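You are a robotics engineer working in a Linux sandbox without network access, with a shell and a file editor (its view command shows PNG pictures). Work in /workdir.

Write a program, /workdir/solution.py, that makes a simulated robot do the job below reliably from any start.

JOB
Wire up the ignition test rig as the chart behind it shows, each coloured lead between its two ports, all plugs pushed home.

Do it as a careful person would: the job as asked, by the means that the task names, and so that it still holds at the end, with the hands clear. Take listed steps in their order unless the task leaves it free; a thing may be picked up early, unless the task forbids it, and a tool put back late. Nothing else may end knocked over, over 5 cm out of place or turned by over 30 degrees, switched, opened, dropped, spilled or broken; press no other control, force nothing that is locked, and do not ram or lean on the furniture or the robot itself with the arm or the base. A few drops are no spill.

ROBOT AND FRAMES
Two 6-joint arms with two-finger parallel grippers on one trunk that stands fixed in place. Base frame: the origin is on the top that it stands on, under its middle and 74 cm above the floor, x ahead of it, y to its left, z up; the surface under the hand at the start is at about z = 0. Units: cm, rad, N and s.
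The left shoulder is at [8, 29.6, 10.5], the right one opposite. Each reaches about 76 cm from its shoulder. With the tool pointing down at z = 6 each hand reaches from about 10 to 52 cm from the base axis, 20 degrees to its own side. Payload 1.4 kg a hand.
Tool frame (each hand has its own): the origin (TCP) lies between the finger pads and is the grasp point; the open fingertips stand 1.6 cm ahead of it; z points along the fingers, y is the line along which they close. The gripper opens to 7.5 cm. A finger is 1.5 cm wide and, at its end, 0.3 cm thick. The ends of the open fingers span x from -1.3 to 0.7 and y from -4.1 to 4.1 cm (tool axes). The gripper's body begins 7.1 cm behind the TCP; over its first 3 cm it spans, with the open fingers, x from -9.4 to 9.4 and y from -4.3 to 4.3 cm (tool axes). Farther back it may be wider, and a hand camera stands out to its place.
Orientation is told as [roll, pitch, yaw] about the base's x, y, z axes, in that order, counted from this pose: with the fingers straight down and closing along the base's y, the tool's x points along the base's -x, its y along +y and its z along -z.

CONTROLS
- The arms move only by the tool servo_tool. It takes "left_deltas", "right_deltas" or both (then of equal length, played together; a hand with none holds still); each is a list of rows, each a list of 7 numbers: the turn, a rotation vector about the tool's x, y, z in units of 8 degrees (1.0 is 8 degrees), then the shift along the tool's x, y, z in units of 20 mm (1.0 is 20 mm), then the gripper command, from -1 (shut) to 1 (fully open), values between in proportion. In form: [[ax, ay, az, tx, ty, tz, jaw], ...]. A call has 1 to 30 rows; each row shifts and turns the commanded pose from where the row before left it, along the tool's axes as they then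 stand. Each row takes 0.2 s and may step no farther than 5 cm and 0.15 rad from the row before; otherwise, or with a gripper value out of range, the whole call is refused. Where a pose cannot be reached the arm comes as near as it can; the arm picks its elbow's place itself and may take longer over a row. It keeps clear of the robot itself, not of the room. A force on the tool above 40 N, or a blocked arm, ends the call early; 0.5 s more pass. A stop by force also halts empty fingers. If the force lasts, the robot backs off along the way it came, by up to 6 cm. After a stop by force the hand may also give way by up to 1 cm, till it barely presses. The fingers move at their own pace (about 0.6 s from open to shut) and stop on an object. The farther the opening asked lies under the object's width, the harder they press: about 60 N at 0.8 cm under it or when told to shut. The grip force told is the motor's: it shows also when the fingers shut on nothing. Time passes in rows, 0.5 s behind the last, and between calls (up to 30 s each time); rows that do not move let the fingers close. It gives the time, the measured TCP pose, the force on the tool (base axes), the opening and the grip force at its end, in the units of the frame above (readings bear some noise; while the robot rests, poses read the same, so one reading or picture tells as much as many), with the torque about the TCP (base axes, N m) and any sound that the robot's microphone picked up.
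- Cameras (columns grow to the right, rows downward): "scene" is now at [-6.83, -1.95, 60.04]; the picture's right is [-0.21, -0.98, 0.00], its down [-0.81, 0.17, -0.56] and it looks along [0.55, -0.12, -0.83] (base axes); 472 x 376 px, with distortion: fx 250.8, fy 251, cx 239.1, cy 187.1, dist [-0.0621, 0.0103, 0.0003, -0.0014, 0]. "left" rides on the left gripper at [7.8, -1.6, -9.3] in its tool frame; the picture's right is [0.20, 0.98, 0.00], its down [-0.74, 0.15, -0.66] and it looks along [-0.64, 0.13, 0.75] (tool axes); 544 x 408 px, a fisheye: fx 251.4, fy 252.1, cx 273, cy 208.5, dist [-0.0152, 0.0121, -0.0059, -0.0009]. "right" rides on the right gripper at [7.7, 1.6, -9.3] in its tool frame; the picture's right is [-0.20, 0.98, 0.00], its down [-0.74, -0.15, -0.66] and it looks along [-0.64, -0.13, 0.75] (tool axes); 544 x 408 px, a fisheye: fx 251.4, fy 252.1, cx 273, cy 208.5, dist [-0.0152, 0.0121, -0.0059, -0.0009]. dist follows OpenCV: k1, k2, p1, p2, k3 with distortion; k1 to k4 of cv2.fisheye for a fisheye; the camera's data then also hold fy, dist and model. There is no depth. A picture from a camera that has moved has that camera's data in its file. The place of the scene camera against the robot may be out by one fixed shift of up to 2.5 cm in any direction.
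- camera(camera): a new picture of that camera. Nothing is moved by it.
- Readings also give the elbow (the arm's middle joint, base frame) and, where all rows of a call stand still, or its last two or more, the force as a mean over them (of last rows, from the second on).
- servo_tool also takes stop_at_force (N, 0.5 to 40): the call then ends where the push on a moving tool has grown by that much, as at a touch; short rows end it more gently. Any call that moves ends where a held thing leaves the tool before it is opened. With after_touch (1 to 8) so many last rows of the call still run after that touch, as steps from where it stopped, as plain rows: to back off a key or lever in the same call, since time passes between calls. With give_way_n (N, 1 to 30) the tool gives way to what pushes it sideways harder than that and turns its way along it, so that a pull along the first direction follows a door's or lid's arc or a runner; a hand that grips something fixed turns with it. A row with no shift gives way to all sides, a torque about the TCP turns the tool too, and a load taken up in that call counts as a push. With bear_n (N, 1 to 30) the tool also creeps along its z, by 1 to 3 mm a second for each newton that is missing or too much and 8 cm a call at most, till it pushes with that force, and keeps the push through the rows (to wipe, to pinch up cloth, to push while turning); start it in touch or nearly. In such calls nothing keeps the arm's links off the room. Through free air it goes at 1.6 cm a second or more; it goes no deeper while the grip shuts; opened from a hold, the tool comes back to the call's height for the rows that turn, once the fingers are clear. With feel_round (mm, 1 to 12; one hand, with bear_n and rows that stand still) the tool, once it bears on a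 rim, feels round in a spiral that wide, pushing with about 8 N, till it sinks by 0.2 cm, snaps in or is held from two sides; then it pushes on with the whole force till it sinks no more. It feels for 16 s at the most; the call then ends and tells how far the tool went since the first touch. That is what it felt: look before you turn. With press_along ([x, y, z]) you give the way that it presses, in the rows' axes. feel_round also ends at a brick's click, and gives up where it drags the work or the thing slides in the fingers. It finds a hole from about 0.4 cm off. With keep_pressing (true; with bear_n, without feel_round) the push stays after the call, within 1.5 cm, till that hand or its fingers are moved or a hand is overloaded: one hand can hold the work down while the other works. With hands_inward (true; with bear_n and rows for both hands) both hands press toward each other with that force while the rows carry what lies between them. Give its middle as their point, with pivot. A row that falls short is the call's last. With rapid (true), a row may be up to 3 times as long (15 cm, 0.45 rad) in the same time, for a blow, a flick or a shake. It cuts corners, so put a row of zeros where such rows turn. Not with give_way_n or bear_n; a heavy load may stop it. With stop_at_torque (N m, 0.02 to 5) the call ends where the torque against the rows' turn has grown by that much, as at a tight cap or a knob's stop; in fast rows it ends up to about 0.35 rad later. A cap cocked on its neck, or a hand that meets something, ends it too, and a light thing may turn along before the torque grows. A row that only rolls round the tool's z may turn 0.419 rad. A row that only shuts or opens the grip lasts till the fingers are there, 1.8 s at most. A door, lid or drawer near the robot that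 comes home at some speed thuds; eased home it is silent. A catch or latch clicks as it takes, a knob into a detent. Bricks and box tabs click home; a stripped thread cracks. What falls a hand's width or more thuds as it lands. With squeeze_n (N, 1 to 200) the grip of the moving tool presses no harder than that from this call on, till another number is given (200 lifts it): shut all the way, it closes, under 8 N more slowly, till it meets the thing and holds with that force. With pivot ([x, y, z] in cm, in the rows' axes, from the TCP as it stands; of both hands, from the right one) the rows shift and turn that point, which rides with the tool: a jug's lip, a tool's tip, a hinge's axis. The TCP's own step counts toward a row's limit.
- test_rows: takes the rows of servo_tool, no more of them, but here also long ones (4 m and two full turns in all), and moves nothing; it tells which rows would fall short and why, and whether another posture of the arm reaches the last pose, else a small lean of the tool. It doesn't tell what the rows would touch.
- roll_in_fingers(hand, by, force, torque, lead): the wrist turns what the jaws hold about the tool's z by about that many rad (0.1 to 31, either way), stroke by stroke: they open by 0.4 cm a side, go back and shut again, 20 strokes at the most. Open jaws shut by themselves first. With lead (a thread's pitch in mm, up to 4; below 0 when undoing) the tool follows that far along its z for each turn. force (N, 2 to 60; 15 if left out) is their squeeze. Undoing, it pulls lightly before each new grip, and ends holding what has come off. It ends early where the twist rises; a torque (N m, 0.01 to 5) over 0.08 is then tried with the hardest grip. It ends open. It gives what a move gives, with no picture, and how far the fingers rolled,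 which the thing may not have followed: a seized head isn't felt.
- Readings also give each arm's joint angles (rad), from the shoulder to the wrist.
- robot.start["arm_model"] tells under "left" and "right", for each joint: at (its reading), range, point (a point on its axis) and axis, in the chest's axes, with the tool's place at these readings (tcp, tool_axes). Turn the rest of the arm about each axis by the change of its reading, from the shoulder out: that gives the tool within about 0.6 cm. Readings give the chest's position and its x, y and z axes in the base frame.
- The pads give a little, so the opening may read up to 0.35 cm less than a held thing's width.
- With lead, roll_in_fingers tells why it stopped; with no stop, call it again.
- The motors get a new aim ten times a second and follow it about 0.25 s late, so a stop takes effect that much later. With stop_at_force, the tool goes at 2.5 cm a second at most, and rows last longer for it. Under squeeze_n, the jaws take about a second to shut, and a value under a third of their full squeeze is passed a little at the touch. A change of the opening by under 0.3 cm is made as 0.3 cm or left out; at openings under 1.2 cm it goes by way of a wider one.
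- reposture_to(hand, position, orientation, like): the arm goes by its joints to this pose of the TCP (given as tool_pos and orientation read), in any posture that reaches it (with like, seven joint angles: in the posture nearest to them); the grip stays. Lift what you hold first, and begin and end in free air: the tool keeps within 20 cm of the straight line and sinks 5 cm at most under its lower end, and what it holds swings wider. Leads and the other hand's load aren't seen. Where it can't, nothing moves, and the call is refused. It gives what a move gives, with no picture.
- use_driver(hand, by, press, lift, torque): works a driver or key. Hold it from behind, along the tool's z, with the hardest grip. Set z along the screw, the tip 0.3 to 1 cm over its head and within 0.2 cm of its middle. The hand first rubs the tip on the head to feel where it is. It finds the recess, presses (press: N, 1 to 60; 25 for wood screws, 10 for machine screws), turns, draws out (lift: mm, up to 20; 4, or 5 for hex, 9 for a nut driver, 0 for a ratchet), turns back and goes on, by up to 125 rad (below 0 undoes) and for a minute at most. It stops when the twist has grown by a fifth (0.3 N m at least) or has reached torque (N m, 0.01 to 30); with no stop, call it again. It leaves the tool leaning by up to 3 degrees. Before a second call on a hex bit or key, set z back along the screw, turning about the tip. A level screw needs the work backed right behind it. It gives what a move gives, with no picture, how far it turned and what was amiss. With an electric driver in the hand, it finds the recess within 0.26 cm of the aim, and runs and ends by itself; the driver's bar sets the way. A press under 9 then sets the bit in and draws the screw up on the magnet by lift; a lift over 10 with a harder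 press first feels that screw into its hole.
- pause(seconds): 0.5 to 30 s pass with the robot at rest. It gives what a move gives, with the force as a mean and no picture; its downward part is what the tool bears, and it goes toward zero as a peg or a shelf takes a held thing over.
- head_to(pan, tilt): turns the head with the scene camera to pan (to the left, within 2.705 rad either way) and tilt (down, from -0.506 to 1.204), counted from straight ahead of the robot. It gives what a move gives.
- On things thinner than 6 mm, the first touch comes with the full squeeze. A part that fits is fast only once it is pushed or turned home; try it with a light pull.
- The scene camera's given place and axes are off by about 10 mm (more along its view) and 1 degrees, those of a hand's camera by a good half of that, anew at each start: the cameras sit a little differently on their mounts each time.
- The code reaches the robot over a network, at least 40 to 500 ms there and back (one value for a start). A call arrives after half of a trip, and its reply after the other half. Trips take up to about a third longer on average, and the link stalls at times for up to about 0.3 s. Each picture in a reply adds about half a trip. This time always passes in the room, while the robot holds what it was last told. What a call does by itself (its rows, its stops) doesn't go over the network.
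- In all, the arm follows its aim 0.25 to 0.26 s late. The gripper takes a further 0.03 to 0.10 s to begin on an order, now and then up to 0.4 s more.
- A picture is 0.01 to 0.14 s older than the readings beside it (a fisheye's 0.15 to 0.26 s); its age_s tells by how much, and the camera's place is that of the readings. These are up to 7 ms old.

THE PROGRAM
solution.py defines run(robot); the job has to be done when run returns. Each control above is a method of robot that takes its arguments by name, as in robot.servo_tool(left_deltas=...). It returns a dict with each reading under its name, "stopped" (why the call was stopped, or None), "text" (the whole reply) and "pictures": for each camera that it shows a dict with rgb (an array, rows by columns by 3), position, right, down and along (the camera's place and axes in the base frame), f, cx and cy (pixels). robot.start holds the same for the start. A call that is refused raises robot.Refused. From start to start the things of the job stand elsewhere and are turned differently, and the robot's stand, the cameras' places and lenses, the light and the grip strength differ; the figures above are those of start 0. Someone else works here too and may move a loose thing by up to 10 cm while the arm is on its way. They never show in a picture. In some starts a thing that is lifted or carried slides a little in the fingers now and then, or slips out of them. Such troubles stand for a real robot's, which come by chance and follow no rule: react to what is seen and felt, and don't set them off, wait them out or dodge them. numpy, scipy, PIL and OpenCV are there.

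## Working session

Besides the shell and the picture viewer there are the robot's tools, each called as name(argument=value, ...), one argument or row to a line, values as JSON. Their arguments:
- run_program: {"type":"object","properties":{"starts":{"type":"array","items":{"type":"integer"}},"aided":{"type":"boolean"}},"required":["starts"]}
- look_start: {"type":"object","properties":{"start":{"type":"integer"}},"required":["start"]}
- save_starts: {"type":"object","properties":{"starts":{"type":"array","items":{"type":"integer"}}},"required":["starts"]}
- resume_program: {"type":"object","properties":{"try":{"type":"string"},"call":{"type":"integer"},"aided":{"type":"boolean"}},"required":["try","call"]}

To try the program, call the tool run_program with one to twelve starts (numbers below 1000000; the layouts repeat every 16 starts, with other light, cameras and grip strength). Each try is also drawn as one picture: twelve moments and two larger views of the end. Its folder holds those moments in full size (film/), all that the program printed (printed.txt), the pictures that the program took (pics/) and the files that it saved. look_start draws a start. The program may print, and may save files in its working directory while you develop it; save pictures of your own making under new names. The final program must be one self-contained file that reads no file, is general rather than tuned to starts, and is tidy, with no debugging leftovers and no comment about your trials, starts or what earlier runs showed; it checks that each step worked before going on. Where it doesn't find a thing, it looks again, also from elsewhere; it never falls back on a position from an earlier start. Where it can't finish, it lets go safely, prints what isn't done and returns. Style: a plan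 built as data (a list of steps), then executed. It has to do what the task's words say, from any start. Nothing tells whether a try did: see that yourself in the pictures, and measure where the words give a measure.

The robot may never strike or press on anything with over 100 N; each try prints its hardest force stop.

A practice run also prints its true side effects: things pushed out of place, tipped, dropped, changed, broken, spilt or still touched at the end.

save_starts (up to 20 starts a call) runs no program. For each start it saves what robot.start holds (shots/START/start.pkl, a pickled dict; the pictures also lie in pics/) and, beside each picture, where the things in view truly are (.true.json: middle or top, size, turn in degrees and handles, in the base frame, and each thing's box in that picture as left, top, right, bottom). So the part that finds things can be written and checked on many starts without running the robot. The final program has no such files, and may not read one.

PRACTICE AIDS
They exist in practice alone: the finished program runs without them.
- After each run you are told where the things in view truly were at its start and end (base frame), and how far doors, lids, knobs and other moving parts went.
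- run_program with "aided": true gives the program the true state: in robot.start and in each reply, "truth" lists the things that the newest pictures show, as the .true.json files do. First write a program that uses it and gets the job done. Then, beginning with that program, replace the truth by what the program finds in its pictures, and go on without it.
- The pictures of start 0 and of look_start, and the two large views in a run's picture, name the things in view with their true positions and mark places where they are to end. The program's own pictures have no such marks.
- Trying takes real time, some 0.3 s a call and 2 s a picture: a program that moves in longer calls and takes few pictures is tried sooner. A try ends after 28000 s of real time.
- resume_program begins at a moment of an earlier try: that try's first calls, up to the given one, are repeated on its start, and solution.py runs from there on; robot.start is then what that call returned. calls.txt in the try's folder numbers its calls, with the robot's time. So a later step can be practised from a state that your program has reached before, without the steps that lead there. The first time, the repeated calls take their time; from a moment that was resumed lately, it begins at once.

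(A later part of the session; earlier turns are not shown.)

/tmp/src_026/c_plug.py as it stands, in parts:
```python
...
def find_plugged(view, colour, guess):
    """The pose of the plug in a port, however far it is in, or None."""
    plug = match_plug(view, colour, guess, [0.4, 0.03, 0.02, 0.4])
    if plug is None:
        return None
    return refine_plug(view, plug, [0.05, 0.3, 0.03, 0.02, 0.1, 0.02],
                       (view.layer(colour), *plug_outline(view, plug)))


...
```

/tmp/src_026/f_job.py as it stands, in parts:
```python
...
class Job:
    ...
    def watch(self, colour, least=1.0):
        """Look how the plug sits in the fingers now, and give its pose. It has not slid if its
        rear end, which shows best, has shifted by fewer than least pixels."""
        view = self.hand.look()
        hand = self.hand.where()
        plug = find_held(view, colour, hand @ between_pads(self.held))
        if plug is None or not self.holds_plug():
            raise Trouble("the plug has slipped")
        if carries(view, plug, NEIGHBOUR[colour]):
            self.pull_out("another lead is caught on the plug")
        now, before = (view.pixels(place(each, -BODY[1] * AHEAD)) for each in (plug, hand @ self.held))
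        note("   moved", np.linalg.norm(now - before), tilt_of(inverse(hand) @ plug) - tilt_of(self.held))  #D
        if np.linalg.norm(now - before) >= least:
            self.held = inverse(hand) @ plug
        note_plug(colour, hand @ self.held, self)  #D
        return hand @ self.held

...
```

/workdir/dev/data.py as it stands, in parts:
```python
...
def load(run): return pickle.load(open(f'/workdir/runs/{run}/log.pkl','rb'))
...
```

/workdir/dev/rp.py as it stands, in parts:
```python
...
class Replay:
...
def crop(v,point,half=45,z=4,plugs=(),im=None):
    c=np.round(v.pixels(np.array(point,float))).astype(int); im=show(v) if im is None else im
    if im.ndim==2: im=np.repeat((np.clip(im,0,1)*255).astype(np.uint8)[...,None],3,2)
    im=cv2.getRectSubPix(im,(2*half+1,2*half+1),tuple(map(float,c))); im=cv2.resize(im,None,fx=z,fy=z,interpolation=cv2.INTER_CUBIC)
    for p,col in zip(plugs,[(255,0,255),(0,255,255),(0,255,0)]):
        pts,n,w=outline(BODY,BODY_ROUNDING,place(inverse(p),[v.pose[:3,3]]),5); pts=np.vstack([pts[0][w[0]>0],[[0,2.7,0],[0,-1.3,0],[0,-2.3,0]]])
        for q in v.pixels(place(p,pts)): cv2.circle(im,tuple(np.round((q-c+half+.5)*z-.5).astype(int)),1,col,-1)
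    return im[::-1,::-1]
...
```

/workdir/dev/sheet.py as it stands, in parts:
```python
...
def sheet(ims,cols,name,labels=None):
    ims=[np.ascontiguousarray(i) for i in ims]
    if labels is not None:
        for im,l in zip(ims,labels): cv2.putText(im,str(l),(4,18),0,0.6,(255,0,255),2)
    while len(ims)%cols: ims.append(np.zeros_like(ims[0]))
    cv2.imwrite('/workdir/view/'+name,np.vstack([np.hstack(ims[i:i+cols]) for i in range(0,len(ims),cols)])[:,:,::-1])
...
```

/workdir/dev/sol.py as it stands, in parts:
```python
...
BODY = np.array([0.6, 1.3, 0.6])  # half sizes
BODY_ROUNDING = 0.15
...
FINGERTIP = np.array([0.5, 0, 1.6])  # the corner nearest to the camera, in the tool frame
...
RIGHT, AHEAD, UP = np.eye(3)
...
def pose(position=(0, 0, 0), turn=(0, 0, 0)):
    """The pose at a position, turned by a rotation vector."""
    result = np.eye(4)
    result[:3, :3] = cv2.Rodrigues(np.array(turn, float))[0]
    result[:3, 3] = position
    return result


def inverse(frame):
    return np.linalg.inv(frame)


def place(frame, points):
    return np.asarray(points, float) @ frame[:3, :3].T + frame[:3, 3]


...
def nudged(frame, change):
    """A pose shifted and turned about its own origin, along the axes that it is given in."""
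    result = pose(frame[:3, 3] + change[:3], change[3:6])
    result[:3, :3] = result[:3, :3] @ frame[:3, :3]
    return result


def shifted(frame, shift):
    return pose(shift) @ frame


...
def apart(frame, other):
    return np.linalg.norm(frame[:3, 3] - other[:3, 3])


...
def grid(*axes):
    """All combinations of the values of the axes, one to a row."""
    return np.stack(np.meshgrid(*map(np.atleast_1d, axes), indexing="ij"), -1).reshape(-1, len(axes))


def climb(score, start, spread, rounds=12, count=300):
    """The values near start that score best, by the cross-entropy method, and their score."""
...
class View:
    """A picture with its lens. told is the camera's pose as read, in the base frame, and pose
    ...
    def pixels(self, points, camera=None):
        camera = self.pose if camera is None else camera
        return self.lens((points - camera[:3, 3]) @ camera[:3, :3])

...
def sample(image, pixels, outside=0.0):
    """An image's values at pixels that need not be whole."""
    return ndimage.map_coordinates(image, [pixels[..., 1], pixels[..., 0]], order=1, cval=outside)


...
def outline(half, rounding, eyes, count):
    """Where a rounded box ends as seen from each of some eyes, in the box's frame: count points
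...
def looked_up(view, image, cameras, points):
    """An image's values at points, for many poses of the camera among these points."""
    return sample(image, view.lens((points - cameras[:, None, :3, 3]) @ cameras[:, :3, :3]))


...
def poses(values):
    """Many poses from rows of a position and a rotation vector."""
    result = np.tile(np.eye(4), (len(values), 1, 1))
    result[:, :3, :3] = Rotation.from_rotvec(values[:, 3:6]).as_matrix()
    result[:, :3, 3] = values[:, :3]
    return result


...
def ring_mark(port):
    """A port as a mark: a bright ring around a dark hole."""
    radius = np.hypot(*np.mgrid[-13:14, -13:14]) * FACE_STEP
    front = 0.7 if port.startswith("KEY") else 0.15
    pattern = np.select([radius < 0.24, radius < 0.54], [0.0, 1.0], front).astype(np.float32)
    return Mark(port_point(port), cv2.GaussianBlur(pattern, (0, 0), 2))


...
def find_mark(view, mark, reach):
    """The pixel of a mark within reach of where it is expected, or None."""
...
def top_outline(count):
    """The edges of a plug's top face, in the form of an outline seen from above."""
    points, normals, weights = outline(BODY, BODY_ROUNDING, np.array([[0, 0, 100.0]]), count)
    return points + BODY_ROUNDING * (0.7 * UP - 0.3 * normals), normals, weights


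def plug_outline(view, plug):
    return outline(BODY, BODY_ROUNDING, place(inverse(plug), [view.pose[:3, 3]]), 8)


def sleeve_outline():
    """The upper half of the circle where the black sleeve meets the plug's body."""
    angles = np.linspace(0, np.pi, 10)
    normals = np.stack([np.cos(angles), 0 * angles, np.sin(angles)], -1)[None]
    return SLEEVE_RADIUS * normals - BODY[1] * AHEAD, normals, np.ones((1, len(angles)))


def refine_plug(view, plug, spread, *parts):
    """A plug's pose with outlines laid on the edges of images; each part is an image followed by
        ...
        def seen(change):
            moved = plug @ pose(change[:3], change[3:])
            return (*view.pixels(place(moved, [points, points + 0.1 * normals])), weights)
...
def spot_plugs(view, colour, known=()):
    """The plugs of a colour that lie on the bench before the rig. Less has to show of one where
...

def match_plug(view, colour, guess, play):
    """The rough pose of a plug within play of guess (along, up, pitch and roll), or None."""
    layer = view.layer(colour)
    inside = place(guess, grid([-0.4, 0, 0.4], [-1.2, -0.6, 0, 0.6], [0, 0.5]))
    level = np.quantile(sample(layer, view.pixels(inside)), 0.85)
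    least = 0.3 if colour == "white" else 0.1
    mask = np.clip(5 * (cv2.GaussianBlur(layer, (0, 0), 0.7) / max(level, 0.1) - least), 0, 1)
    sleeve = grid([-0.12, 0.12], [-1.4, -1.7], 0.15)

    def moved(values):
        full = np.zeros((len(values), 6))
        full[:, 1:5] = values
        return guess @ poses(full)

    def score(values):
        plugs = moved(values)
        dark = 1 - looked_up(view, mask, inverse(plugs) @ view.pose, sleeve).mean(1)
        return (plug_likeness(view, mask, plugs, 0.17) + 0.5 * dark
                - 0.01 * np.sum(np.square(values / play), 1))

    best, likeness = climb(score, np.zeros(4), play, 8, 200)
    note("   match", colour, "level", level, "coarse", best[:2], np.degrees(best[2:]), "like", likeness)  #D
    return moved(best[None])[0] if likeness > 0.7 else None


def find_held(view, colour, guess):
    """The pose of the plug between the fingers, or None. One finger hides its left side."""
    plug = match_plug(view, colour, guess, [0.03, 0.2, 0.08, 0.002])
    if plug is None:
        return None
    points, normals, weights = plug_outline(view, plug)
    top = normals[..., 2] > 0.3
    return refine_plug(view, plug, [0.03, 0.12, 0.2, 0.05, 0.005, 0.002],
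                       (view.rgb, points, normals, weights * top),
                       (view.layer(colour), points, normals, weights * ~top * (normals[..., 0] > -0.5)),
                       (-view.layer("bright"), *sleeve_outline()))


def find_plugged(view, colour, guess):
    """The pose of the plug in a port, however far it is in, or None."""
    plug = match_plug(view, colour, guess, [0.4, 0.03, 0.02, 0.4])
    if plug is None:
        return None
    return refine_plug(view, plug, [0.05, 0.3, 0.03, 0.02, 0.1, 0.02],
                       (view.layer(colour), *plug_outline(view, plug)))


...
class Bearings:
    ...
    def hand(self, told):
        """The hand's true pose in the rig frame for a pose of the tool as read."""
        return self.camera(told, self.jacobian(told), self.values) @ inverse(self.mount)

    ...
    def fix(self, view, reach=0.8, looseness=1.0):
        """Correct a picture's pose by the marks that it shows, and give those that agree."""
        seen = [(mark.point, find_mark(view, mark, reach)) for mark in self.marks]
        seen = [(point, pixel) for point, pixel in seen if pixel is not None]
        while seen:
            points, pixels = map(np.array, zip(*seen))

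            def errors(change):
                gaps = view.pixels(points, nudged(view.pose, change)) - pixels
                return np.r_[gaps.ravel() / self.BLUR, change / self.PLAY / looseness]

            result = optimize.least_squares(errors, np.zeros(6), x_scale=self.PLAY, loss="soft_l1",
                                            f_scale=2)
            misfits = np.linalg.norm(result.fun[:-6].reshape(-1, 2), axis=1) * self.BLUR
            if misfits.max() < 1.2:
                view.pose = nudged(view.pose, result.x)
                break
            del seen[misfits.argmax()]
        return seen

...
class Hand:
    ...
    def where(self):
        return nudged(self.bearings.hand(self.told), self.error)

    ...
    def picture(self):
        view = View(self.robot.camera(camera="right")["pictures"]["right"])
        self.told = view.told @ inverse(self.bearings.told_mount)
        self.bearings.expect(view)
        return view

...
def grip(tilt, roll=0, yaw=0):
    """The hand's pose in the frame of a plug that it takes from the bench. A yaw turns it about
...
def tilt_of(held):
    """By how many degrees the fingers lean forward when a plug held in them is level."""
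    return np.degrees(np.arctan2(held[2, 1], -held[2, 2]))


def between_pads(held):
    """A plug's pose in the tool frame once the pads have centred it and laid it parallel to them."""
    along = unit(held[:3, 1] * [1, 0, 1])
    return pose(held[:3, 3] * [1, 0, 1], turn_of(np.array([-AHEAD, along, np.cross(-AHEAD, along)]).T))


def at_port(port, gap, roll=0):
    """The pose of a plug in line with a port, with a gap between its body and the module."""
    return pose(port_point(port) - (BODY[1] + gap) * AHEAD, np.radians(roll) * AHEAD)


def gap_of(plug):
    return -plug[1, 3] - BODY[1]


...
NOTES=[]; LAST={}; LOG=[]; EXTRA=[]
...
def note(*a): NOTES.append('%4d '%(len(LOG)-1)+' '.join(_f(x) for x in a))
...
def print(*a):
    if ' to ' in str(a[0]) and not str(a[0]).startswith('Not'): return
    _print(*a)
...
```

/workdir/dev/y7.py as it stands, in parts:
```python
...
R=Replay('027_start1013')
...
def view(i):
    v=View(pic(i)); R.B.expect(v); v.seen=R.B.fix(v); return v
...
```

```bash
cd /workdir; cp dev/sol.py dev/sol_old.py; python - <<'E'
p='src/c_plug.py'; s=open(p).read()
a=s.index('def match_plug('); b=s.index('def find_plugged(')
new='''def match_plug(view, colour, guess, play):
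    """The rough pose of a plug within play of guess (along, up, pitch and roll), or None. Its top
    may shine, so the rear face, the black sleeve and the start of the lead count for more."""
    layer, least = cv2.GaussianBlur(view.layer(colour), (0, 0), 0.7), 0.3
    if colour != "white":
        layer /= view.layer("bright") + 0.3
    inside = place(guess, grid([-0.4, 0, 0.4], [-1.2, -0.6, 0, 0.6], [-0.5, 0, 0.5]))
    level = np.quantile(sample(layer, view.pixels(inside)), 0.85)
    mask = np.clip(4 * (layer / max(level, 0.1) - least), 0, 1)
    around = np.radians([20, 45, 90, 135, 180, 225, 260])
    face = np.stack([0.5 * np.cos(around), np.full(7, -BODY[1]), 0.5 * np.sin(around)], -1)
    sleeve = np.vstack([face[1:5] * (0.45, 1, 0.45), face[[2, 4]] * (0.66, 1.6, 0.66)])
    lead = grid([-0.06, 0], -2.4, [0, 0.1])
    top, inward, _ = top_outline(4)

    def moved(values):
        full = np.zeros((len(values), 6))
        full[:, 1:5] = values
        return guess @ pose(-BODY[1] * AHEAD) @ poses(full) @ pose(BODY[1] * AHEAD)

    def score(values):
        cameras = inverse(moved(values)) @ view.pose
        points, normals, weights = outline(BODY, BODY_ROUNDING, cameras[:, :3, 3], 4)
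        total = -np.sum(weights * looked_up(view, mask, cameras, points + 0.17 * normals), 1)
        for part, gain in ((face, 1), (sleeve, -1), (lead, 0.5), (TOP, 0.3)):
            total += gain * looked_up(view, mask, cameras, part).mean(1)
        return total - 0.01 * np.sum(np.square(values / play), 1)

    best, likeness = climb(score, np.zeros(4), play, 8, 240)
    note("   match", colour, "level", level, "coarse", best[:2], np.degrees(best[2:]), "like", likeness)  #D
    return moved(best[None])[0] if likeness > 0.6 else None


def fit_held(view, colour, plug, across, along):
    """A held plug's pose laid on the edges in a picture. One finger hides its left side."""
    points, normals, weights = plug_outline(view, plug)
    top = normals[..., 2] > 0.3
    return refine_plug(view, plug, [across, along, 0.2 + along / 4, 0.05, 0.005, 0.002],
                       (view.rgb, points, normals, weights * top),
                       (view.layer(colour), points, normals, weights * ~top * (normals[..., 0] > -0.5)),
                       (-view.layer("bright"), *sleeve_outline()))


def find_held(view, colour, guess):
    """The pose of the plug between the fingers, or None. It is seen from behind, so the picture
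    overrules the guess of how far ahead it sits only where that is far out."""
    plug = match_plug(view, colour, guess, [0.03, 0.2, 0.08, 0.002])
    if plug is None:
        return None
    free = fit_held(view, colour, fit_held(view, colour, plug, 0.1, 1.5), 0.1, 1.5)
    note("   free", (inverse(guess) @ free)[1, 3])  #D
    return free if abs((inverse(guess) @ free)[1, 3]) > 0.55 else fit_held(view, colour, plug, 0.03, 0.12)


'''
new=new.replace('''    top, inward, _ = top_outline(4)
''','''    top = grid([-0.4, 0.4], [-1, -0.3, 0.4, 1.1], BODY[2])
''').replace('(TOP, 0.3)','(top, 0.3)')
open(p,'w').write(s[:a]+new+s[b:])
E
cd dev; ./mk.sh; cat > y12.py <<'E'
import pickle,sys
from multiprocessing import Pool
from sol import *
import sol,sol_old
np.set_printoptions(suppress=True,linewidth=200,precision=2)
K=eval(sys.argv[1])
C=[c for c in pickle.load(open('/tmp/held.pkl','rb')) if c['k'] in K and '020_start9' not in c['run']]
def err(p,c):
    if p is None: return np.full(5,np.nan)
    e=np.r_[place(inverse(p),c['centre'])-(0,0.2,0), np.degrees(np.arcsin(p[2,1]))+(90-c['tilt'])]
    return np.r_[e,e[2]-2.5*np.radians(e[3])]
def one(c):
    v=View(c['pic']); v.pose=c['pose']; col=c['colour']; g=c['hand']@between_pads(c['held0']); sol.NOTES.clear()
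    p=find_held(v,col,g); like=float(sol.NOTES[0].split()[-1])
    return np.r_[err(p,c),like,err(c['est'],c)]
with Pool(2) as P: E=np.array(P.map(one,C,4))
for e in(E[:,:5],E[:,6:]): print('none',np.isnan(e[:,0]).sum(),'of',len(e),'along',(np.abs(e[:,1]-.05)>.5).sum(),'tip',(np.abs(e[:,4]+.04)>.3).sum(),np.nanmedian(e,0),np.nanquantile(np.abs(e-np.nanmedian(e,0)),.9,axis=0))
print('like',np.quantile(E[:,5],[0,.02,.05,.5]))
for c,e in zip(C,E):
    if not(abs(e[1]-.05)<.5 and abs(e[4]+.04)<.3 and e[5]>1.05): print(c['run'][1:],c['i'],c['k'],c['colour'][0],e[[1,3,4,5]],'old',e[[7,9,10]])
E
export OMP_NUM_THREADS=1; time python y12.py '[0]'
```

```text
none 3 of 345 along 1 tip 7 [ 0.    0.07 -0.06 -0.85 -0.02] [0.06 0.24 0.08 1.22 0.09]
none 7 of 345 along 6 tip 5 [-0.    0.05 -0.06 -0.74 -0.02] [0.06 0.25 0.08 1.28 0.09]
like [0.2  0.95 1.11 1.5 ]
20_start12 397 0 r [-0.08 -0.21  0.02  0.92] old [-0.09 -0.3   0.03]
20_start4 488 0 r [ -0.14 -10.06   0.51   1.46] old [-0.12 -1.69 -0.05]
20_start4 533 0 r [ 0.67 -1.69 -0.11  1.38] old [-0.12 -0.91 -0.03]
20_start5 345 0 y [ 0.17 -0.03 -0.02  1.01] old [nan nan nan]
20_start8 357 0 r [ nan  nan  nan 0.56] old [-1.4   6.22  0.24]
22_start12 340 0 r [-0.04 -0.37 -0.05  1.02] old [-0.05 -0.41 -0.05]
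22_start18 244 0 r [-0.03 -0.97 -0.02  1.03] old [-0.04 -1.24 -0.01]
22_start25 168 0 g [ 0.33  1.35 -0.36  1.27] old [ 0.33  0.97 -0.33]
22_start9 169 0 g [ 0.43  1.12 -0.35  1.16] old [ 0.43  0.98 -0.34]
25_start16 589 0 y [-0.11 -8.59  0.51  1.53] old [-0.07 -0.74 -0.02]
25_start21 465 0 r [ 0.   -5.43  0.26  1.4 ] old [-0.06 19.76 -0.59]
25_start24 323 0 r [ nan  nan  nan 0.33] old [-1.41  5.99  0.35]
25_start46 257 0 r [ 0.22  2.87 -0.38  0.9 ] old [-0.05 -0.55 -0.06]
25_start46 305 0 r [nan nan nan 0.2] old [-0.31 -0.3   0.08]
27_start1013 352 0 y [ 0.18 -1.3  -0.06  0.94] old [nan nan nan]
27_start1013 382 0 y [  0.   -11.19   0.74   1.46] old [ 0.05 -1.01  0.03]
27_start37 356 0 y [ 0.16 -0.86 -0.04  0.78] old [nan nan nan]
27_start40 304 0 r [ 0.08 -1.86  0.02  0.95] old [-0.89 -0.12  0.19]
real	0m36.139s
user	1m8.086s
sys	0m1.778s
```

```bash
cd /workdir/dev; cat > y13.py <<'E'
import pickle,sys
from multiprocessing import Pool
from sol import *
import sol
np.set_printoptions(suppress=True,linewidth=200,precision=2)
C=[c for c in pickle.load(open('/tmp/held.pkl','rb')) if c['k'] in (0,1) and '020_start9' not in c['run'] and not(c['run'][:3]=='022' and c['i'] in(168,169))]
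def err(p,c):
    e=np.r_[place(inverse(p),c['centre'])-(0,0.2,0), np.degrees(np.arcsin(p[2,1]))+(90-c['tilt'])]
    return np.r_[e,e[2]-2.5*np.radians(e[3])]
C=[c for c in C if c['est'] is not None and abs(err(c['est'],c)[1])<.5]
SQ=np.array([(x,-1.3,z) for x,z in [(-.42,.42),(0,.48),(.42,.42),(-.45,0),(-.42,-.42),(.47,0.15),(-.1,-.48)]])
def match(view,colour,guess,play,off=0,least=.3,q=.85,wl=.5,wt=.3,sl=.33,lz=0.05,pen=.01,slope=4):
    layer=cv2.GaussianBlur(view.layer(colour), (0, 0), 0.7)
    if colour!='white' and off: layer=layer*(off+.7)/(view.layer('bright')+off)
    inside = place(guess, grid([-0.4, 0, 0.4], [-1.2, -0.6, 0, 0.6], [-0.5, 0, 0.5]))
    level = np.quantile(sample(layer, view.pixels(inside)), q)
    mask = np.clip(slope * (layer / max(level, 0.1) - (.35 if colour=='white' else least)), 0, 1)
    sleeve=np.array([(0,-1.3,.2),(-.2,-1.3,.1),(.18,-1.3,.15),(-.22,-1.3,-.1),(0,-2.1,sl),(-sl,-2.1,0)])
    lead=grid([-.06,0],-2.4,[lz-.05,lz+.05]); top = grid([-0.4, 0.4], [-1, -0.3, 0.4, 1.1], BODY[2])
    def moved(values):
        full = np.zeros((len(values), 6)); full[:, 1:5] = values
        return guess @ pose(-BODY[1] * AHEAD) @ poses(full) @ pose(BODY[1] * AHEAD)
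    def score(values):
        cameras = inverse(moved(values)) @ view.pose
        points, normals, weights = outline(BODY, BODY_ROUNDING, cameras[:, :3, 3], 4)
        total = -np.sum(weights * looked_up(view, mask, cameras, points + 0.17 * normals), 1)
        for part, gain in ((SQ, 1), (sleeve, -1), (lead, wl), (top, wt)):
            total += gain * looked_up(view, mask, cameras, part).mean(1)
        return total - pen * np.sum(np.square(values / play), 1)
    best, likeness = climb(score, np.zeros(4), play, 8, 240)
    return moved(best[None])[0],likeness
V=eval(sys.argv[1])
def one(c):
    v=View(c['pic']); v.pose=c['pose']; col=c['colour']; g=c['hand']@between_pads(c['held0']); r=[]
    for kw in V:
        m,l=match(v,col,g,[0.03,0.2,0.08,0.002],**kw); r.append(np.r_[err(m,c)[3],err(fit_held(v,col,m,.03,.12),c),l])
    return r
with Pool(2) as P: E=np.array(P.map(one,C,4))
for n,kw in enumerate(V):
    e=E[:,n]; bad=np.abs(e[:,5]+.04)>.3
    print(kw,'coarse pitch',np.quantile(e[:,0],[.01,.1,.5,.9,.99]).round(1),'bad',bad.sum(),'of',len(e),'like',np.quantile(e[:,6],[0,.01,.5]),[ (C[i]['run'][1:3]+C[i]['run'][9:],C[i]['i'],C[i]['colour'][0],round(e[i,4])) for i in np.where(bad)[0]][:7])
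E
export OMP_NUM_THREADS=1; time python y13.py '[{},dict(least=.2),dict(least=.1,slope=5),dict(least=.2,wl=1),dict(least=.2,lz=.12),dict(least=.2,off=1),dict(least=.2,sl=.27,lz=.12,wl=1)]'
```

```text
{} coarse pitch [-4.8 -3.7 -1.7  0.5  2.8] bad 3 of 654 like [0.14 1.2  1.5 ] [('2225', 176, 'g', 9), ('2225', 229, 'g', 4), ('2526', 258, 'r', -7)]
{'least': 0.2} coarse pitch [-4.8 -3.9 -2.2 -0.1  3.1] bad 3 of 654 like [0.17 1.17 1.54] [('2225', 176, 'g', 9), ('229', 177, 'g', 3), ('2526', 258, 'r', -7)]
{'least': 0.1, 'slope': 5} coarse pitch [-4.8 -4.  -2.5  0.1  3. ] bad 3 of 654 like [0.36 1.04 1.54] [('2225', 176, 'g', 9), ('229', 177, 'g', 3), ('2526', 258, 'r', -7)]
{'least': 0.2, 'wl': 1} coarse pitch [-4.7 -3.6 -2.   0.3  3.2] bad 4 of 654 like [0.21 1.67 2.04] [('2225', 176, 'g', 9), ('2225', 229, 'g', 4), ('229', 177, 'g', 3), ('2526', 258, 'r', -7)]
{'least': 0.2, 'lz': 0.12} coarse pitch [-3.2 -1.9  0.1  2.7  5.6] bad 11 of 654 like [0.15 1.15 1.47] [('2012', 84, 'w', 5), ('2015', 148, 'g', 4), ('2015', 152, 'g', 6), ('2015', 203, 'g', 4), ('2212', 156, 'g', 9), ('2225', 176, 'g', 9), ('2225', 229, 'g', 4)]
{'least': 0.2, 'off': 1} coarse pitch [-5.2 -4.3 -2.7 -0.2  3.7] bad 5 of 654 like [0.26 1.06 1.54] [('204', 488, 'r', -10), ('2212', 156, 'g', 10), ('2225', 176, 'g', 9), ('229', 177, 'g', 3), ('2526', 258, 'r', -7)]
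{'least': 0.2, 'sl': 0.27, 'lz': 0.12, 'wl': 1} coarse pitch [-2.9 -1.7  0.4  3.1  5.1] bad 6 of 654 like [0.18 1.67 2.03] [('2015', 203, 'g', 4), ('2225', 176, 'g', 9), ('2225', 229, 'g', 4), ('2526', 258, 'r', -7), ('2546', 156, 'g', 3), ('2546', 257, 'r', 4)]
real	3m32.082s
user	6m43.727s
sys	0m7.929s
```

```bash
cd /workdir; python - <<'E'
p='src/c_plug.py'; s=open(p).read()
a=s.index('    layer, least = cv2.GaussianBlur(view.layer(colour)'); b=s.index('    def moved(values):')
s=s[:a]+'''    layer = cv2.GaussianBlur(view.layer(colour), (0, 0), 0.7)
    inside = place(guess, grid([-0.4, 0, 0.4], [-1.2, -0.6, 0, 0.6], [-0.5, 0, 0.5]))
    level = np.quantile(sample(layer, view.pixels(inside)), 0.85)
    mask = np.clip(4 * (layer / max(level, 0.1) - 0.3), 0, 1)
    face = np.insert([(0.47, 0.15), (0.42, 0.42), (0, 0.48), (-0.42, 0.42), (-0.45, 0),
                      (-0.42, -0.42), (-0.1, -0.48)], 1, -BODY[1], axis=1)
    sleeve = np.array([(0.18, -1.3, 0.15), (0, -1.3, 0.2), (-0.2, -1.3, 0.1), (-0.22, -1.3, -0.1),
                       (0, -2.1, 0.33), (-0.33, -2.1, 0)])
    lead, top = grid([-0.06, 0], -2.4, [0, 0.1]), grid([-0.4, 0.4], [-1, -0.3, 0.4, 1.1], BODY[2])

'''+s[b:]
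open(p,'w').write(s)
E
cd dev; ./mk.sh; export OMP_NUM_THREADS=1; python y12.py '[0,1,2]'; cat > y14.py <<'E'
from y7 import *
import sol
ims=[];lab=[]
held=inverse(shifted(grip(40),0.15*UP))
for i in [585,595,758,763,836,849]:
    v=view(i); hand=R.hand(v); g=hand@between_pads(held); sol.NOTES.clear()
    p=find_held(v,'red',g); print(i,sol.NOTES,None if p is None else (tilt_of(inverse(hand)@p),place(inverse(p)@hand,FINGERTIP)))
    ims.append(crop(v,g[:3,3],32,4,[x for x in(p,) if x is not None])); lab.append(i)
for c in pickle.load(open('/tmp/held.pkl','rb')):
    if (c['run'],c['i']) in(('025_start46',305),('025_start26',258),('025_start46',257),('027_start1013',352),('025_start24',323),('022_start25',229)):
        v=View(c['pic']); v.pose=c['pose']; g=c['hand']@between_pads(c['held0']); p=find_held(v,c['colour'],g)
        ims.append(crop(v,g[:3,3],32,4,[x for x in(p,g) if x is not None])); lab.append(c['run'][9:]+':%d'%c['i'])
sheet(ims,6,'s.png',lab)
E
python y14.py
```

```text
none 3 of 994 along 5 tip 14 [-0.    0.08 -0.06 -0.76 -0.02] [0.06 0.21 0.07 1.25 0.09]
none 7 of 994 along 12 tip 11 [-0.01  0.04 -0.04 -0.85 -0.01] [0.07 0.23 0.07 1.21 0.09]
like [0.14 1.19 1.31 1.5 ]
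20_start12 397 0 r [-0.04 -0.29  0.02  0.98] old [-0.09 -0.3   0.03]
20_start12 407 2 r [ 0.13  2.96 -0.35  1.34] old [-0.07 -0.91 -0.01]
20_start4 63 2 w [ 0.92 -1.05 -0.11  1.6 ] old [ 0.1  -1.04  0.01]
20_start4 533 0 r [ 0.66 -1.69 -0.11  1.56] old [-0.12 -0.91 -0.03]
20_start5 345 0 y [ 0.16  0.01 -0.02  0.98] old [nan nan nan]
20_start8 357 0 r [ nan  nan  nan 0.37] old [-1.4   6.22  0.24]
22_start12 65 2 w [ 0.36  5.65 -0.49  1.33] old [ 0.29 -0.07 -0.03]
22_start25 176 1 g [ 0.16  9.02 -0.87  1.31] old [ 0.12  1.6  -0.3 ]
22_start25 183 2 g [ 0.18  4.76 -0.58  1.1 ] old [ 0.12  1.13 -0.3 ]
22_start25 229 0 g [-0.07  4.21 -0.36  1.4 ] old [-0.09  1.31 -0.15]
22_start27 215 2 g [ 0.21  5.95 -0.52  1.4 ] old [ 0.12 -0.12 -0.05]
22_start27 307 2 r [ 0.2   3.9  -0.36  1.52] old [ 0.15  0.03 -0.05]
22_start9 169 0 g [ 0.43  1.12 -0.35  1.17] old [ 0.43  0.98 -0.34]
22_start9 182 2 g [ 0.26 -0.8  -0.17  1.05] old [ 0.26  0.91 -0.3 ]
25_start16 326 2 r [-0.09 -9.78  0.53  1.57] old [-0.15 -1.29 -0.03]
25_start17 61 2 w [ 0.67 -0.04 -0.1   1.5 ] old [0.08 0.21 0.01]
25_start20 107 2 w [ 0.1   6.52 -0.52  1.49] old [ 0.03  0.23 -0.03]
25_start21 342 0 y [ 0.12 -1.07 -0.01  0.89] old [ 0.66 -2.61 -0.05]
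25_start24 106 2 w [ 0.2   4.08 -0.4   1.51] old [ 0.23 -0.14 -0.09]
25_start24 323 0 r [ nan  nan  nan 0.22] old [-1.41  5.99  0.35]
25_start26 258 1 r [-0.16 -6.56  0.36  1.66] old [-0.15 -6.64  0.37]
25_start26 262 2 r [-0.07 -6.45  0.32  1.67] old [-0.16 -6.78  0.34]
25_start46 305 0 r [ nan  nan  nan 0.14] old [-0.31 -0.3   0.08]
27_start1013 352 0 y [ 0.16 -1.22 -0.06  0.88] old [nan nan nan]
27_start37 356 0 y [ 0.13 -0.38 -0.06  0.72] old [nan nan nan]
27_start40 304 0 r [ 0.08 -1.86  0.02  0.89] old [-0.89 -0.12  0.19]
27_start42 302 2 r [ 0.06 -6.57  0.43  1.61] old [ 0.03 -0.86  0.05]
27_start53 401 0 y [ 0.15 -0.94  0.02  1.05] old [ 0.93 -2.01 -0.06]
27_start53 412 2 y [ 0.76 -1.97 -0.1   1.43] old [ 0.97 -2.06 -0.14]
27_start69 56 2 w [ 0.76 -0.67 -0.14  1.51] old [ 0.14 -0.86 -0.03]
585 ['  -1    match red level 0.38 coarse [-0.02 -0.04] [1.23 0.02] like 1.38', '  -1    free -0.33'] (np.float64(42.25323321277316), array([-0.06, -0.22, -0.32]))
595 ['  -1    match red level 0.43 coarse [-0.02 -0.06] [-1.80 -0.00] like 1.55', '  -1    free -0.40'] (np.float64(42.077739164292964), array([-0.05, -0.22, -0.32]))
758 ['  -1    match red level 0.34 coarse [0.00 0.41] [-0.39 -0.00] like 0.54'] None
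763 ['  -1    match red level 0.31 coarse [-0.01 0.50] [7.81 0.01] like 0.73', '  -1    free 0.72'] (np.float64(27.868842297248047), array([-0.19, -1.35, -0.68]))
836 ['  -1    match red level 0.30 coarse [-0.00 -0.23] [-9.74 -0.01] like 0.47'] None
849 ['  -1    match red level 0.35 coarse [-0.00 -0.22] [-8.81 0.00] like 0.46'] None
```

View /workdir/view/s.png

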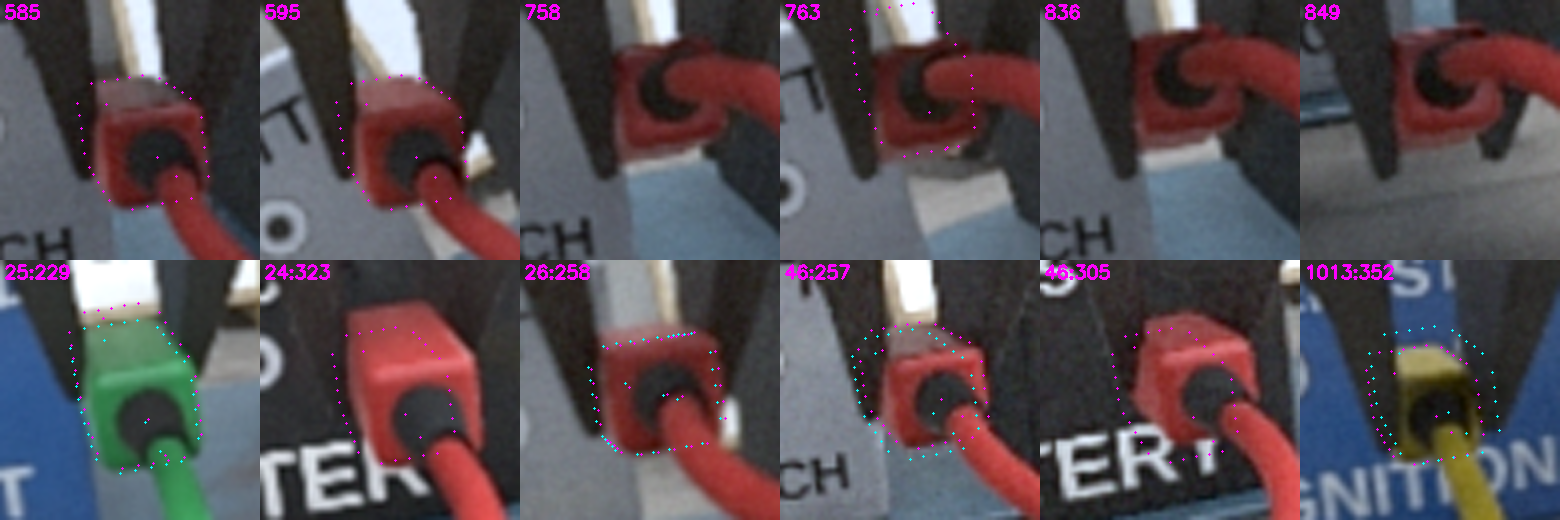

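```bash
cd /workdir; python - <<'E'
p='src/c_plug.py'; s=open(p).read()
s=s.replace('within play of guess (along, up, pitch and roll), or None. Its top\n    may shine, so the rear face, the black sleeve and the start of the lead count for more."""','within play of guess (across, along, up, pitch and roll), or None.\n    Its top may shine, so the rear face, the black sleeve and the start of the lead count for more."""')
s=s.replace('''        full = np.zeros((len(values), 6))
        full[:, 1:5] = values
        return guess @ pose(-BODY[1] * AHEAD) @ poses(full) @ pose(BODY[1] * AHEAD)''','''        changes = poses(np.c_[values, np.zeros(len(values))])
        return guess @ pose(-BODY[1] * AHEAD) @ changes @ pose(BODY[1] * AHEAD)''')
s=s.replace('climb(score, np.zeros(4), play, 8, 240)','climb(score, np.zeros(5), play, 9, 320)').replace('best[:2], np.degrees(best[2:]), "like"','best[:3], np.degrees(best[3:]), "like"').replace('if likeness > 0.6 else None','if likeness > 1.1 else None')
a=s.index('def find_held('); b=s.index('def find_plugged(')
s=s[:a]+'''def find_held(view, colour, guess):
    """The pose of the plug between the fingers, or None."""
    for play in ([0.01, 0.03, 0.2, 0.08, 0.002], [0.1, 0.5, 0.4, 0.25, 0.002]):
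        plug = match_plug(view, colour, guess, play)
        if plug is not None:
            return fit_held(view, colour, plug, 0.03, 0.12)
    return None


def check_depth(view, colour, plug):
    """A held plug's pose, put right if its size in the picture shows it much nearer or farther."""
    free = fit_held(view, colour, fit_held(view, colour, plug, 0.1, 1.5), 0.1, 1.5)
    note("   depth", (inverse(plug) @ free)[1, 3])  #D
    return free if apart(free, plug) > 0.5 else plug


'''+s[b:]
s=s.replace('match_plug(view, colour, guess, [0.4, 0.03, 0.02, 0.4])','match_plug(view, colour, guess, [0.03, 0.4, 0.03, 0.02, 0.4])')
open(p,'w').write(s)
p='src/f_job.py'; s=open(p).read()
s=s.replace("            self.held = inverse(hand) @ plug\n","            self.held = inverse(hand) @ check_depth(view, colour, plug)\n")
open(p,'w').write(s)
E
cd dev; ./mk.sh; export OMP_NUM_THREADS=1; sed -i "s/    p=find_held(v,col,g); like=float(sol.NOTES\[0\].split()\[-1\])/    p=find_held(v,col,g); like=float(sol.NOTES[-1].split()[-1])+10*(len(sol.NOTES)-1)\n    if p is not None:\n        mv=np.linalg.norm(v.pixels(place(p,-1.3*AHEAD))-v.pixels(place(c['hand']@c['held0'],-1.3*AHEAD)))\n        p=check_depth(v,col,p) if c['k']==0 or mv>=1 else c['hand']@c['held0']/; s/and e\[5\]>1.05/and 1.15<e[5]<5/" y12.py; python y12.py '[0,1,2]'; sed -i "s/p=find_held(v,'red',g);/p=find_held(v,'red',g); p=p if p is None else check_depth(v,'red',p);/" y14.py; python y14.py | cut -c1-330
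```

```text
none 3 of 994 along 8 tip 7 [-0.01  0.04 -0.04 -0.85 -0.01] [0.07 0.24 0.07 1.17 0.09]
none 7 of 994 along 12 tip 11 [-0.01  0.04 -0.04 -0.85 -0.01] [0.07 0.23 0.07 1.21 0.09]
like [1.1  1.29 1.35 1.51]
20_start12 397 0 r [-0.11 -0.25  0.03  1.13] old [-0.09 -0.3   0.03]
20_start4 533 0 r [ 0.66 -1.68 -0.11  1.59] old [-0.12 -0.91 -0.03]
20_start5 345 0 y [  nan   nan   nan 11.04] old [nan nan nan]
20_start8 357 0 r [ 0.02 -1.26 -0.05 11.55] old [-1.4   6.22  0.24]
22_start25 183 2 g [ 0.12  1.13 -0.3   1.11] old [ 0.12  1.13 -0.3 ]
22_start9 169 0 g [ 0.43  1.12 -0.35  1.17] old [ 0.43  0.98 -0.34]
22_start9 177 1 g [ 0.76 11.36 -1.35 11.26] old [ 0.35  1.02 -0.31]
22_start9 182 2 g [-0.41 24.32 -1.74 11.27] old [ 0.26  0.91 -0.3 ]
25_start16 369 2 r [-0.02 -9.93  0.53  1.67] old [  0.06 -10.07   0.53]
25_start16 506 2 r [-0.03 -9.36  0.49  1.67] old [  0.04 -11.41   0.56]
25_start21 342 0 y [ 0.07 -0.96 -0.01 11.17] old [ 0.66 -2.61 -0.05]
25_start21 345 1 y [ 0.6  -1.88 -0.03 11.14] old [ 0.6  -1.88 -0.03]
25_start21 350 2 y [ 0.6  -1.94 -0.05 11.13] old [ 0.6  -1.94 -0.05]
25_start24 323 0 r [ 0.08 -1.83 -0.01 11.52] old [-1.41  5.99  0.35]
25_start26 258 1 r [-0.28 -5.6   0.31  1.66] old [-0.15 -6.64  0.37]
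25_start26 262 2 r [-0.16 -6.78  0.34  1.67] old [-0.16 -6.78  0.34]
25_start46 305 0 r [-0.34 -0.39  0.09 11.6 ] old [-0.31 -0.3   0.08]
27_start1013 352 0 y [ nan  nan  nan 11.1] old [nan nan nan]
27_start37 356 0 y [  nan   nan   nan 11.06] old [nan nan nan]
27_start40 304 0 r [ 0.08 -1.86  0.02 11.65] old [-0.89 -0.12  0.19]
27_start40 307 1 r [-0.93 -0.02  0.13  1.29] old [-0.59 -0.7   0.07]
27_start40 310 2 r [-0.54 -0.15  0.1   1.43] old [-0.54 -0.15  0.1 ]
27_start53 401 0 y [ 0.17 -0.97  0.01  1.1 ] old [ 0.93 -2.01 -0.06]
27_start53 405 1 y [ 0.94 -2.13 -0.08  1.47] old [ 0.94 -2.13 -0.08]
27_start53 412 2 y [ 0.97 -2.06 -0.14  1.47] old [ 0.97 -2.06 -0.14]
585 ['  -1    match red level 0.38 coarse [0.01 -0.01 -0.06] [0.38 0.02] like 1.39', '  -1    depth -0.12'] (np.float64(42.26743163016495), array([-0.06, -0.23, -0.32]))
595 ['  -1    match red level 0.43 coarse [0.01 -0.01 -0.06] [-1.80 0.01] like 1.55', '  -1    depth -0.18'] (np.float64(42.06428389408228), array([-0.05, -0.23, -0.32]))
758 ['  -1    match red level 0.34 coarse [0.00 0.00 0.51] [6.64 -0.00] like 0.63', '  -1    match red level 0.34 coarse [0.09 0.03 0.66] [-20.56 0.00] like 1.11', '  -1    depth 0.96'] (np.float64(68.02642428694057), array([-0.36, -0.97, -0.96]))
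763 ['  -1    match red level 0.31 coarse [0.02 -0.02 0.45] [5.72 -0.00] like 0.76', '  -1    match red level 0.31 coarse [0.09 -0.37 0.80] [-28.51 -0.00] like 1.19', '  -1    depth 0.59'] (np.float64(60.819566757459704), array([-0.21, -0.53, -0.83]))
836 ['  -1    match red level 0.30 coarse [-0.00 -0.00 -0.22] [-9.77 0.00] like 0.47', '  -1    match red level 0.30 coarse [0.09 -0.12 0.90] [-25.94 0.02] like 1.19', '  -1    depth 0.68'] (np.float64(69.65366988476491), array([-0.23, -0.57, -0.99]))
849 ['  -1    match red level 0.35 coarse [0.00 -0.00 -0.23] [-8.74 0.00] like 0.46', '  -1    match red level 0.35 coarse [0.09 -0.26 0.92] [-24.40 0.04] like 1.16', '  -1    depth 0.29'] (np.float64(59.29891517438664), array([-0.06,  0.04, -0.91]))
```

```bash
cd /workdir; python - <<'E'
p='src/b_view.py'; s=open(p).read()
p='src/d_bear.py'; s=open(p).read()
s=s.replace('''        while seen:
            points, pixels = map(np.array, zip(*seen))

            def errors(change):''','''        while len(seen) > 1:
            points, pixels = map(np.array, zip(*seen))

            def errors(change):''').replace('''                view.pose = nudged(view.pose, result.x)
                break
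            del seen[misfits.argmax()]
        return seen''','''                view.pose = nudged(view.pose, result.x)
                return seen
            del seen[misfits.argmax()]
        return []''')
open(p,'w').write(s)
E
cd dev; ./mk.sh; export OMP_NUM_THREADS=1; cat > y15.py <<'E'
import glob
from multiprocessing import Pool
from rp import *
import sol
def one(d):
    run=d.split('/')[-1]; R=Replay(run); out=[]
    for l in R.notes:
        w=l.split()
        if len(w)>2 and w[1]=='INSPECT':
            i=int(w[0]); colour=w[2]; port=' '.join(w[3:5]); v=R.view(i); sol.NOTES.clear()
            ring=find_mark(v, ring_mark(port), 0.3) is not None
            p=find_plugged(v,colour,at_port(port,.3)); like=float(sol.NOTES[-1].split()[-1])
            out.append((run,i,colour,ring,np.nan if w[-1]=='None' else float(w[-1]),np.nan if p is None else gap_of(p),like))
    return out
with Pool(2) as P: O=sum(P.map(one,sorted(glob.glob('/workdir/runs/02[57]*')),1),[])
A=np.array([o[4:] for o in O]); has=~np.isnan(A[:,0])
print(len(O),has.sum(),'like present',np.quantile(A[has,2],[0,.01,.1,.5]),'absent',np.quantile(A[~has,2],[.5,.9,1]),'dgap',np.nanquantile(A[has,1]-A[has,0],[0,.01,.5,.99,1]))
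for o in O:
    if np.isnan(o[4])!=np.isnan(o[5]) or abs(o[4]-o[5])>.06: print(o)
E
python y15.py | head -30; cat > y16.py <<'E'
from y7 import *
import sol
ims=[];lab=[]
for i in [717,749,789,795,824,826,1008,1011,1014,1020,1023,1054]:
    v=view(i); sol.NOTES.clear(); f=spot_plugs(v,'red'); print(i,[(s.pose[:2,3].round(1),s.sure) for s in f],[n[16:] for n in sol.NOTES])
    ims.append(crop(v,[-28.5,-5.1,1.1] if i>1000 else [-23.5,-4,.8],32,4,[s.pose for s in f])); lab.append(i)
sheet(ims,6,'s.png',lab)
E
python y16.py | cut -c1-300
```

```text
666 483 like present [1.03 1.09 1.29 1.47] absent [0.   0.36 0.55] dgap [-0.25 -0.08 -0.01  0.15  0.22]
('025_start21', 176, 'green', False, -0.07, np.float64(0.04061909477382719), 1.25)
('025_start21', 580, 'green', False, -0.03, np.float64(0.10534355834290321), 1.27)
('025_start21', 605, 'green', False, -0.03, np.float64(0.11311234413832616), 1.26)
('025_start22', 455, 'green', False, -0.11, nan, 1.09)
('025_start24', 192, 'green', False, -0.07, np.float64(-0.14766446354050822), 1.37)
('025_start29', 293, 'green', False, -0.1, nan, 1.08)
('025_start29', 515, 'green', False, -0.12, nan, 1.06)
('025_start29', 539, 'green', False, -0.12, np.float64(0.00514003972044752), 1.19)
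('025_start30', 470, 'green', False, -0.09, nan, 1.09)
('025_start30', 494, 'green', False, -0.08, nan, 1.03)
('025_start31', 234, 'green', False, -0.08, np.float64(-0.15874335857338706), 1.41)
('025_start31', 510, 'green', False, -0.1, np.float64(-0.27808458809141423), 1.39)
('027_start1013', 178, 'green', False, -0.06, np.float64(0.05525415148335244), 1.24)
('027_start1013', 561, 'green', False, -0.04, np.float64(0.08964962723773584), 1.27)
('027_start1013', 586, 'green', False, -0.03, np.float64(0.10144637395326228), 1.34)
('027_start37', 183, 'green', False, -0.08, np.float64(0.06472738103186515), 1.33)
('027_start37', 623, 'green', False, -0.04, np.float64(0.18048192463298918), 1.27)
('027_start37', 647, 'green', False, -0.04, np.float64(0.1506169629802423), 1.29)
('027_start40', 180, 'green', False, -0.07, np.float64(-0.3216987860987234), 1.29)
('027_start40', 485, 'green', False, -0.05, nan, 1.09)
('027_start40', 509, 'green', False, -0.04, np.float64(-0.2591375721649669), 1.34)
('027_start43', 444, 'green', False, -0.09, nan, 1.08)
('027_start43', 468, 'green', False, -0.09, np.float64(-0.25107551535400563), 1.14)
('027_start53', 169, 'green', False, -0.11, np.float64(0.019438152156916688), 1.24)
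('027_start53', 738, 'green', False, -0.02, np.float64(0.15707217671226226), 1.32)
('027_start53', 762, 'green', False, -0.04, np.float64(0.09354155200808911), 1.26)
('027_start69', 170, 'green', False, -0.09, np.float64(0.037647001342993924), 1.2)
('027_start69', 570, 'green', False, -0.07, np.float64(0.11650755390565948), 1.25)
('027_start69', 594, 'green', False, -0.05, np.float64(0.10393740828556708), 1.23)
717 [(array([-8.9, -7.5]), np.True_)] [' [-24.27 -4.81] 1.36 0.77 [0.58 -0.12]', ' [-8.93 -7.46] 3.19 0.96 [1.54 -0.03]']
749 [(array([-24.2,  -4.6]), np.True_)] [' [-8.72 -7.35] 4.96 0.99 [0.64 0.07]', ' [-24.20 -4.62] 16.74 0.80 [1.13 -0.23]']
789 [(array([-9.1, -5.8]), np.True_), (array([-21.6,  -4.6]), np.False_)] [' [-9.13 -5.76] 20.87 0.91 [1.46 -0.26]', ' [-21.60 -4.64] 9.82 0.85 [0.84 0.22]']
795 [(array([-9.1, -5.8]), np.False_), (array([-21.5,  -4.6]), np.False_)] [' [-9.12 -5.75] 22.52 0.91 [1.46 -0.20]', ' [-21.47 -4.59] 14.07 0.83 [0.51 0.21]']
824 [(array([-9.2, -5.6]), np.True_)] [' [-9.15 -5.63] 21.03 0.99 [1.44 0.01]']
826 [(array([-9.2, -5.7]), np.True_)] [' [-9.20 -5.67] 21.49 0.98 [1.44 0.08]', ' [-21.96 -4.48] 1.34 0.76 [0.71 -0.47]']
1008 [] [' [-28.42 -5.18] -166.33 0.80 [0.50 0.55]']
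1011 [] [' [-28.26 -5.12] 14.64 0.78 [0.65 0.08]', ' [-13.03 -2.33] -7.21 0.50 [1.18 0.41]']
1014 [] [' [-28.38 -5.08] 30.06 0.79 [0.27 0.14]']
1020 [] [' [-29.05 -4.92] -6.21 0.76 [0.58 -0.04]']
1023 [] [' [-29.59 -4.80] -29.17 0.89 [0.08 1.34]']
1054 [] []
```

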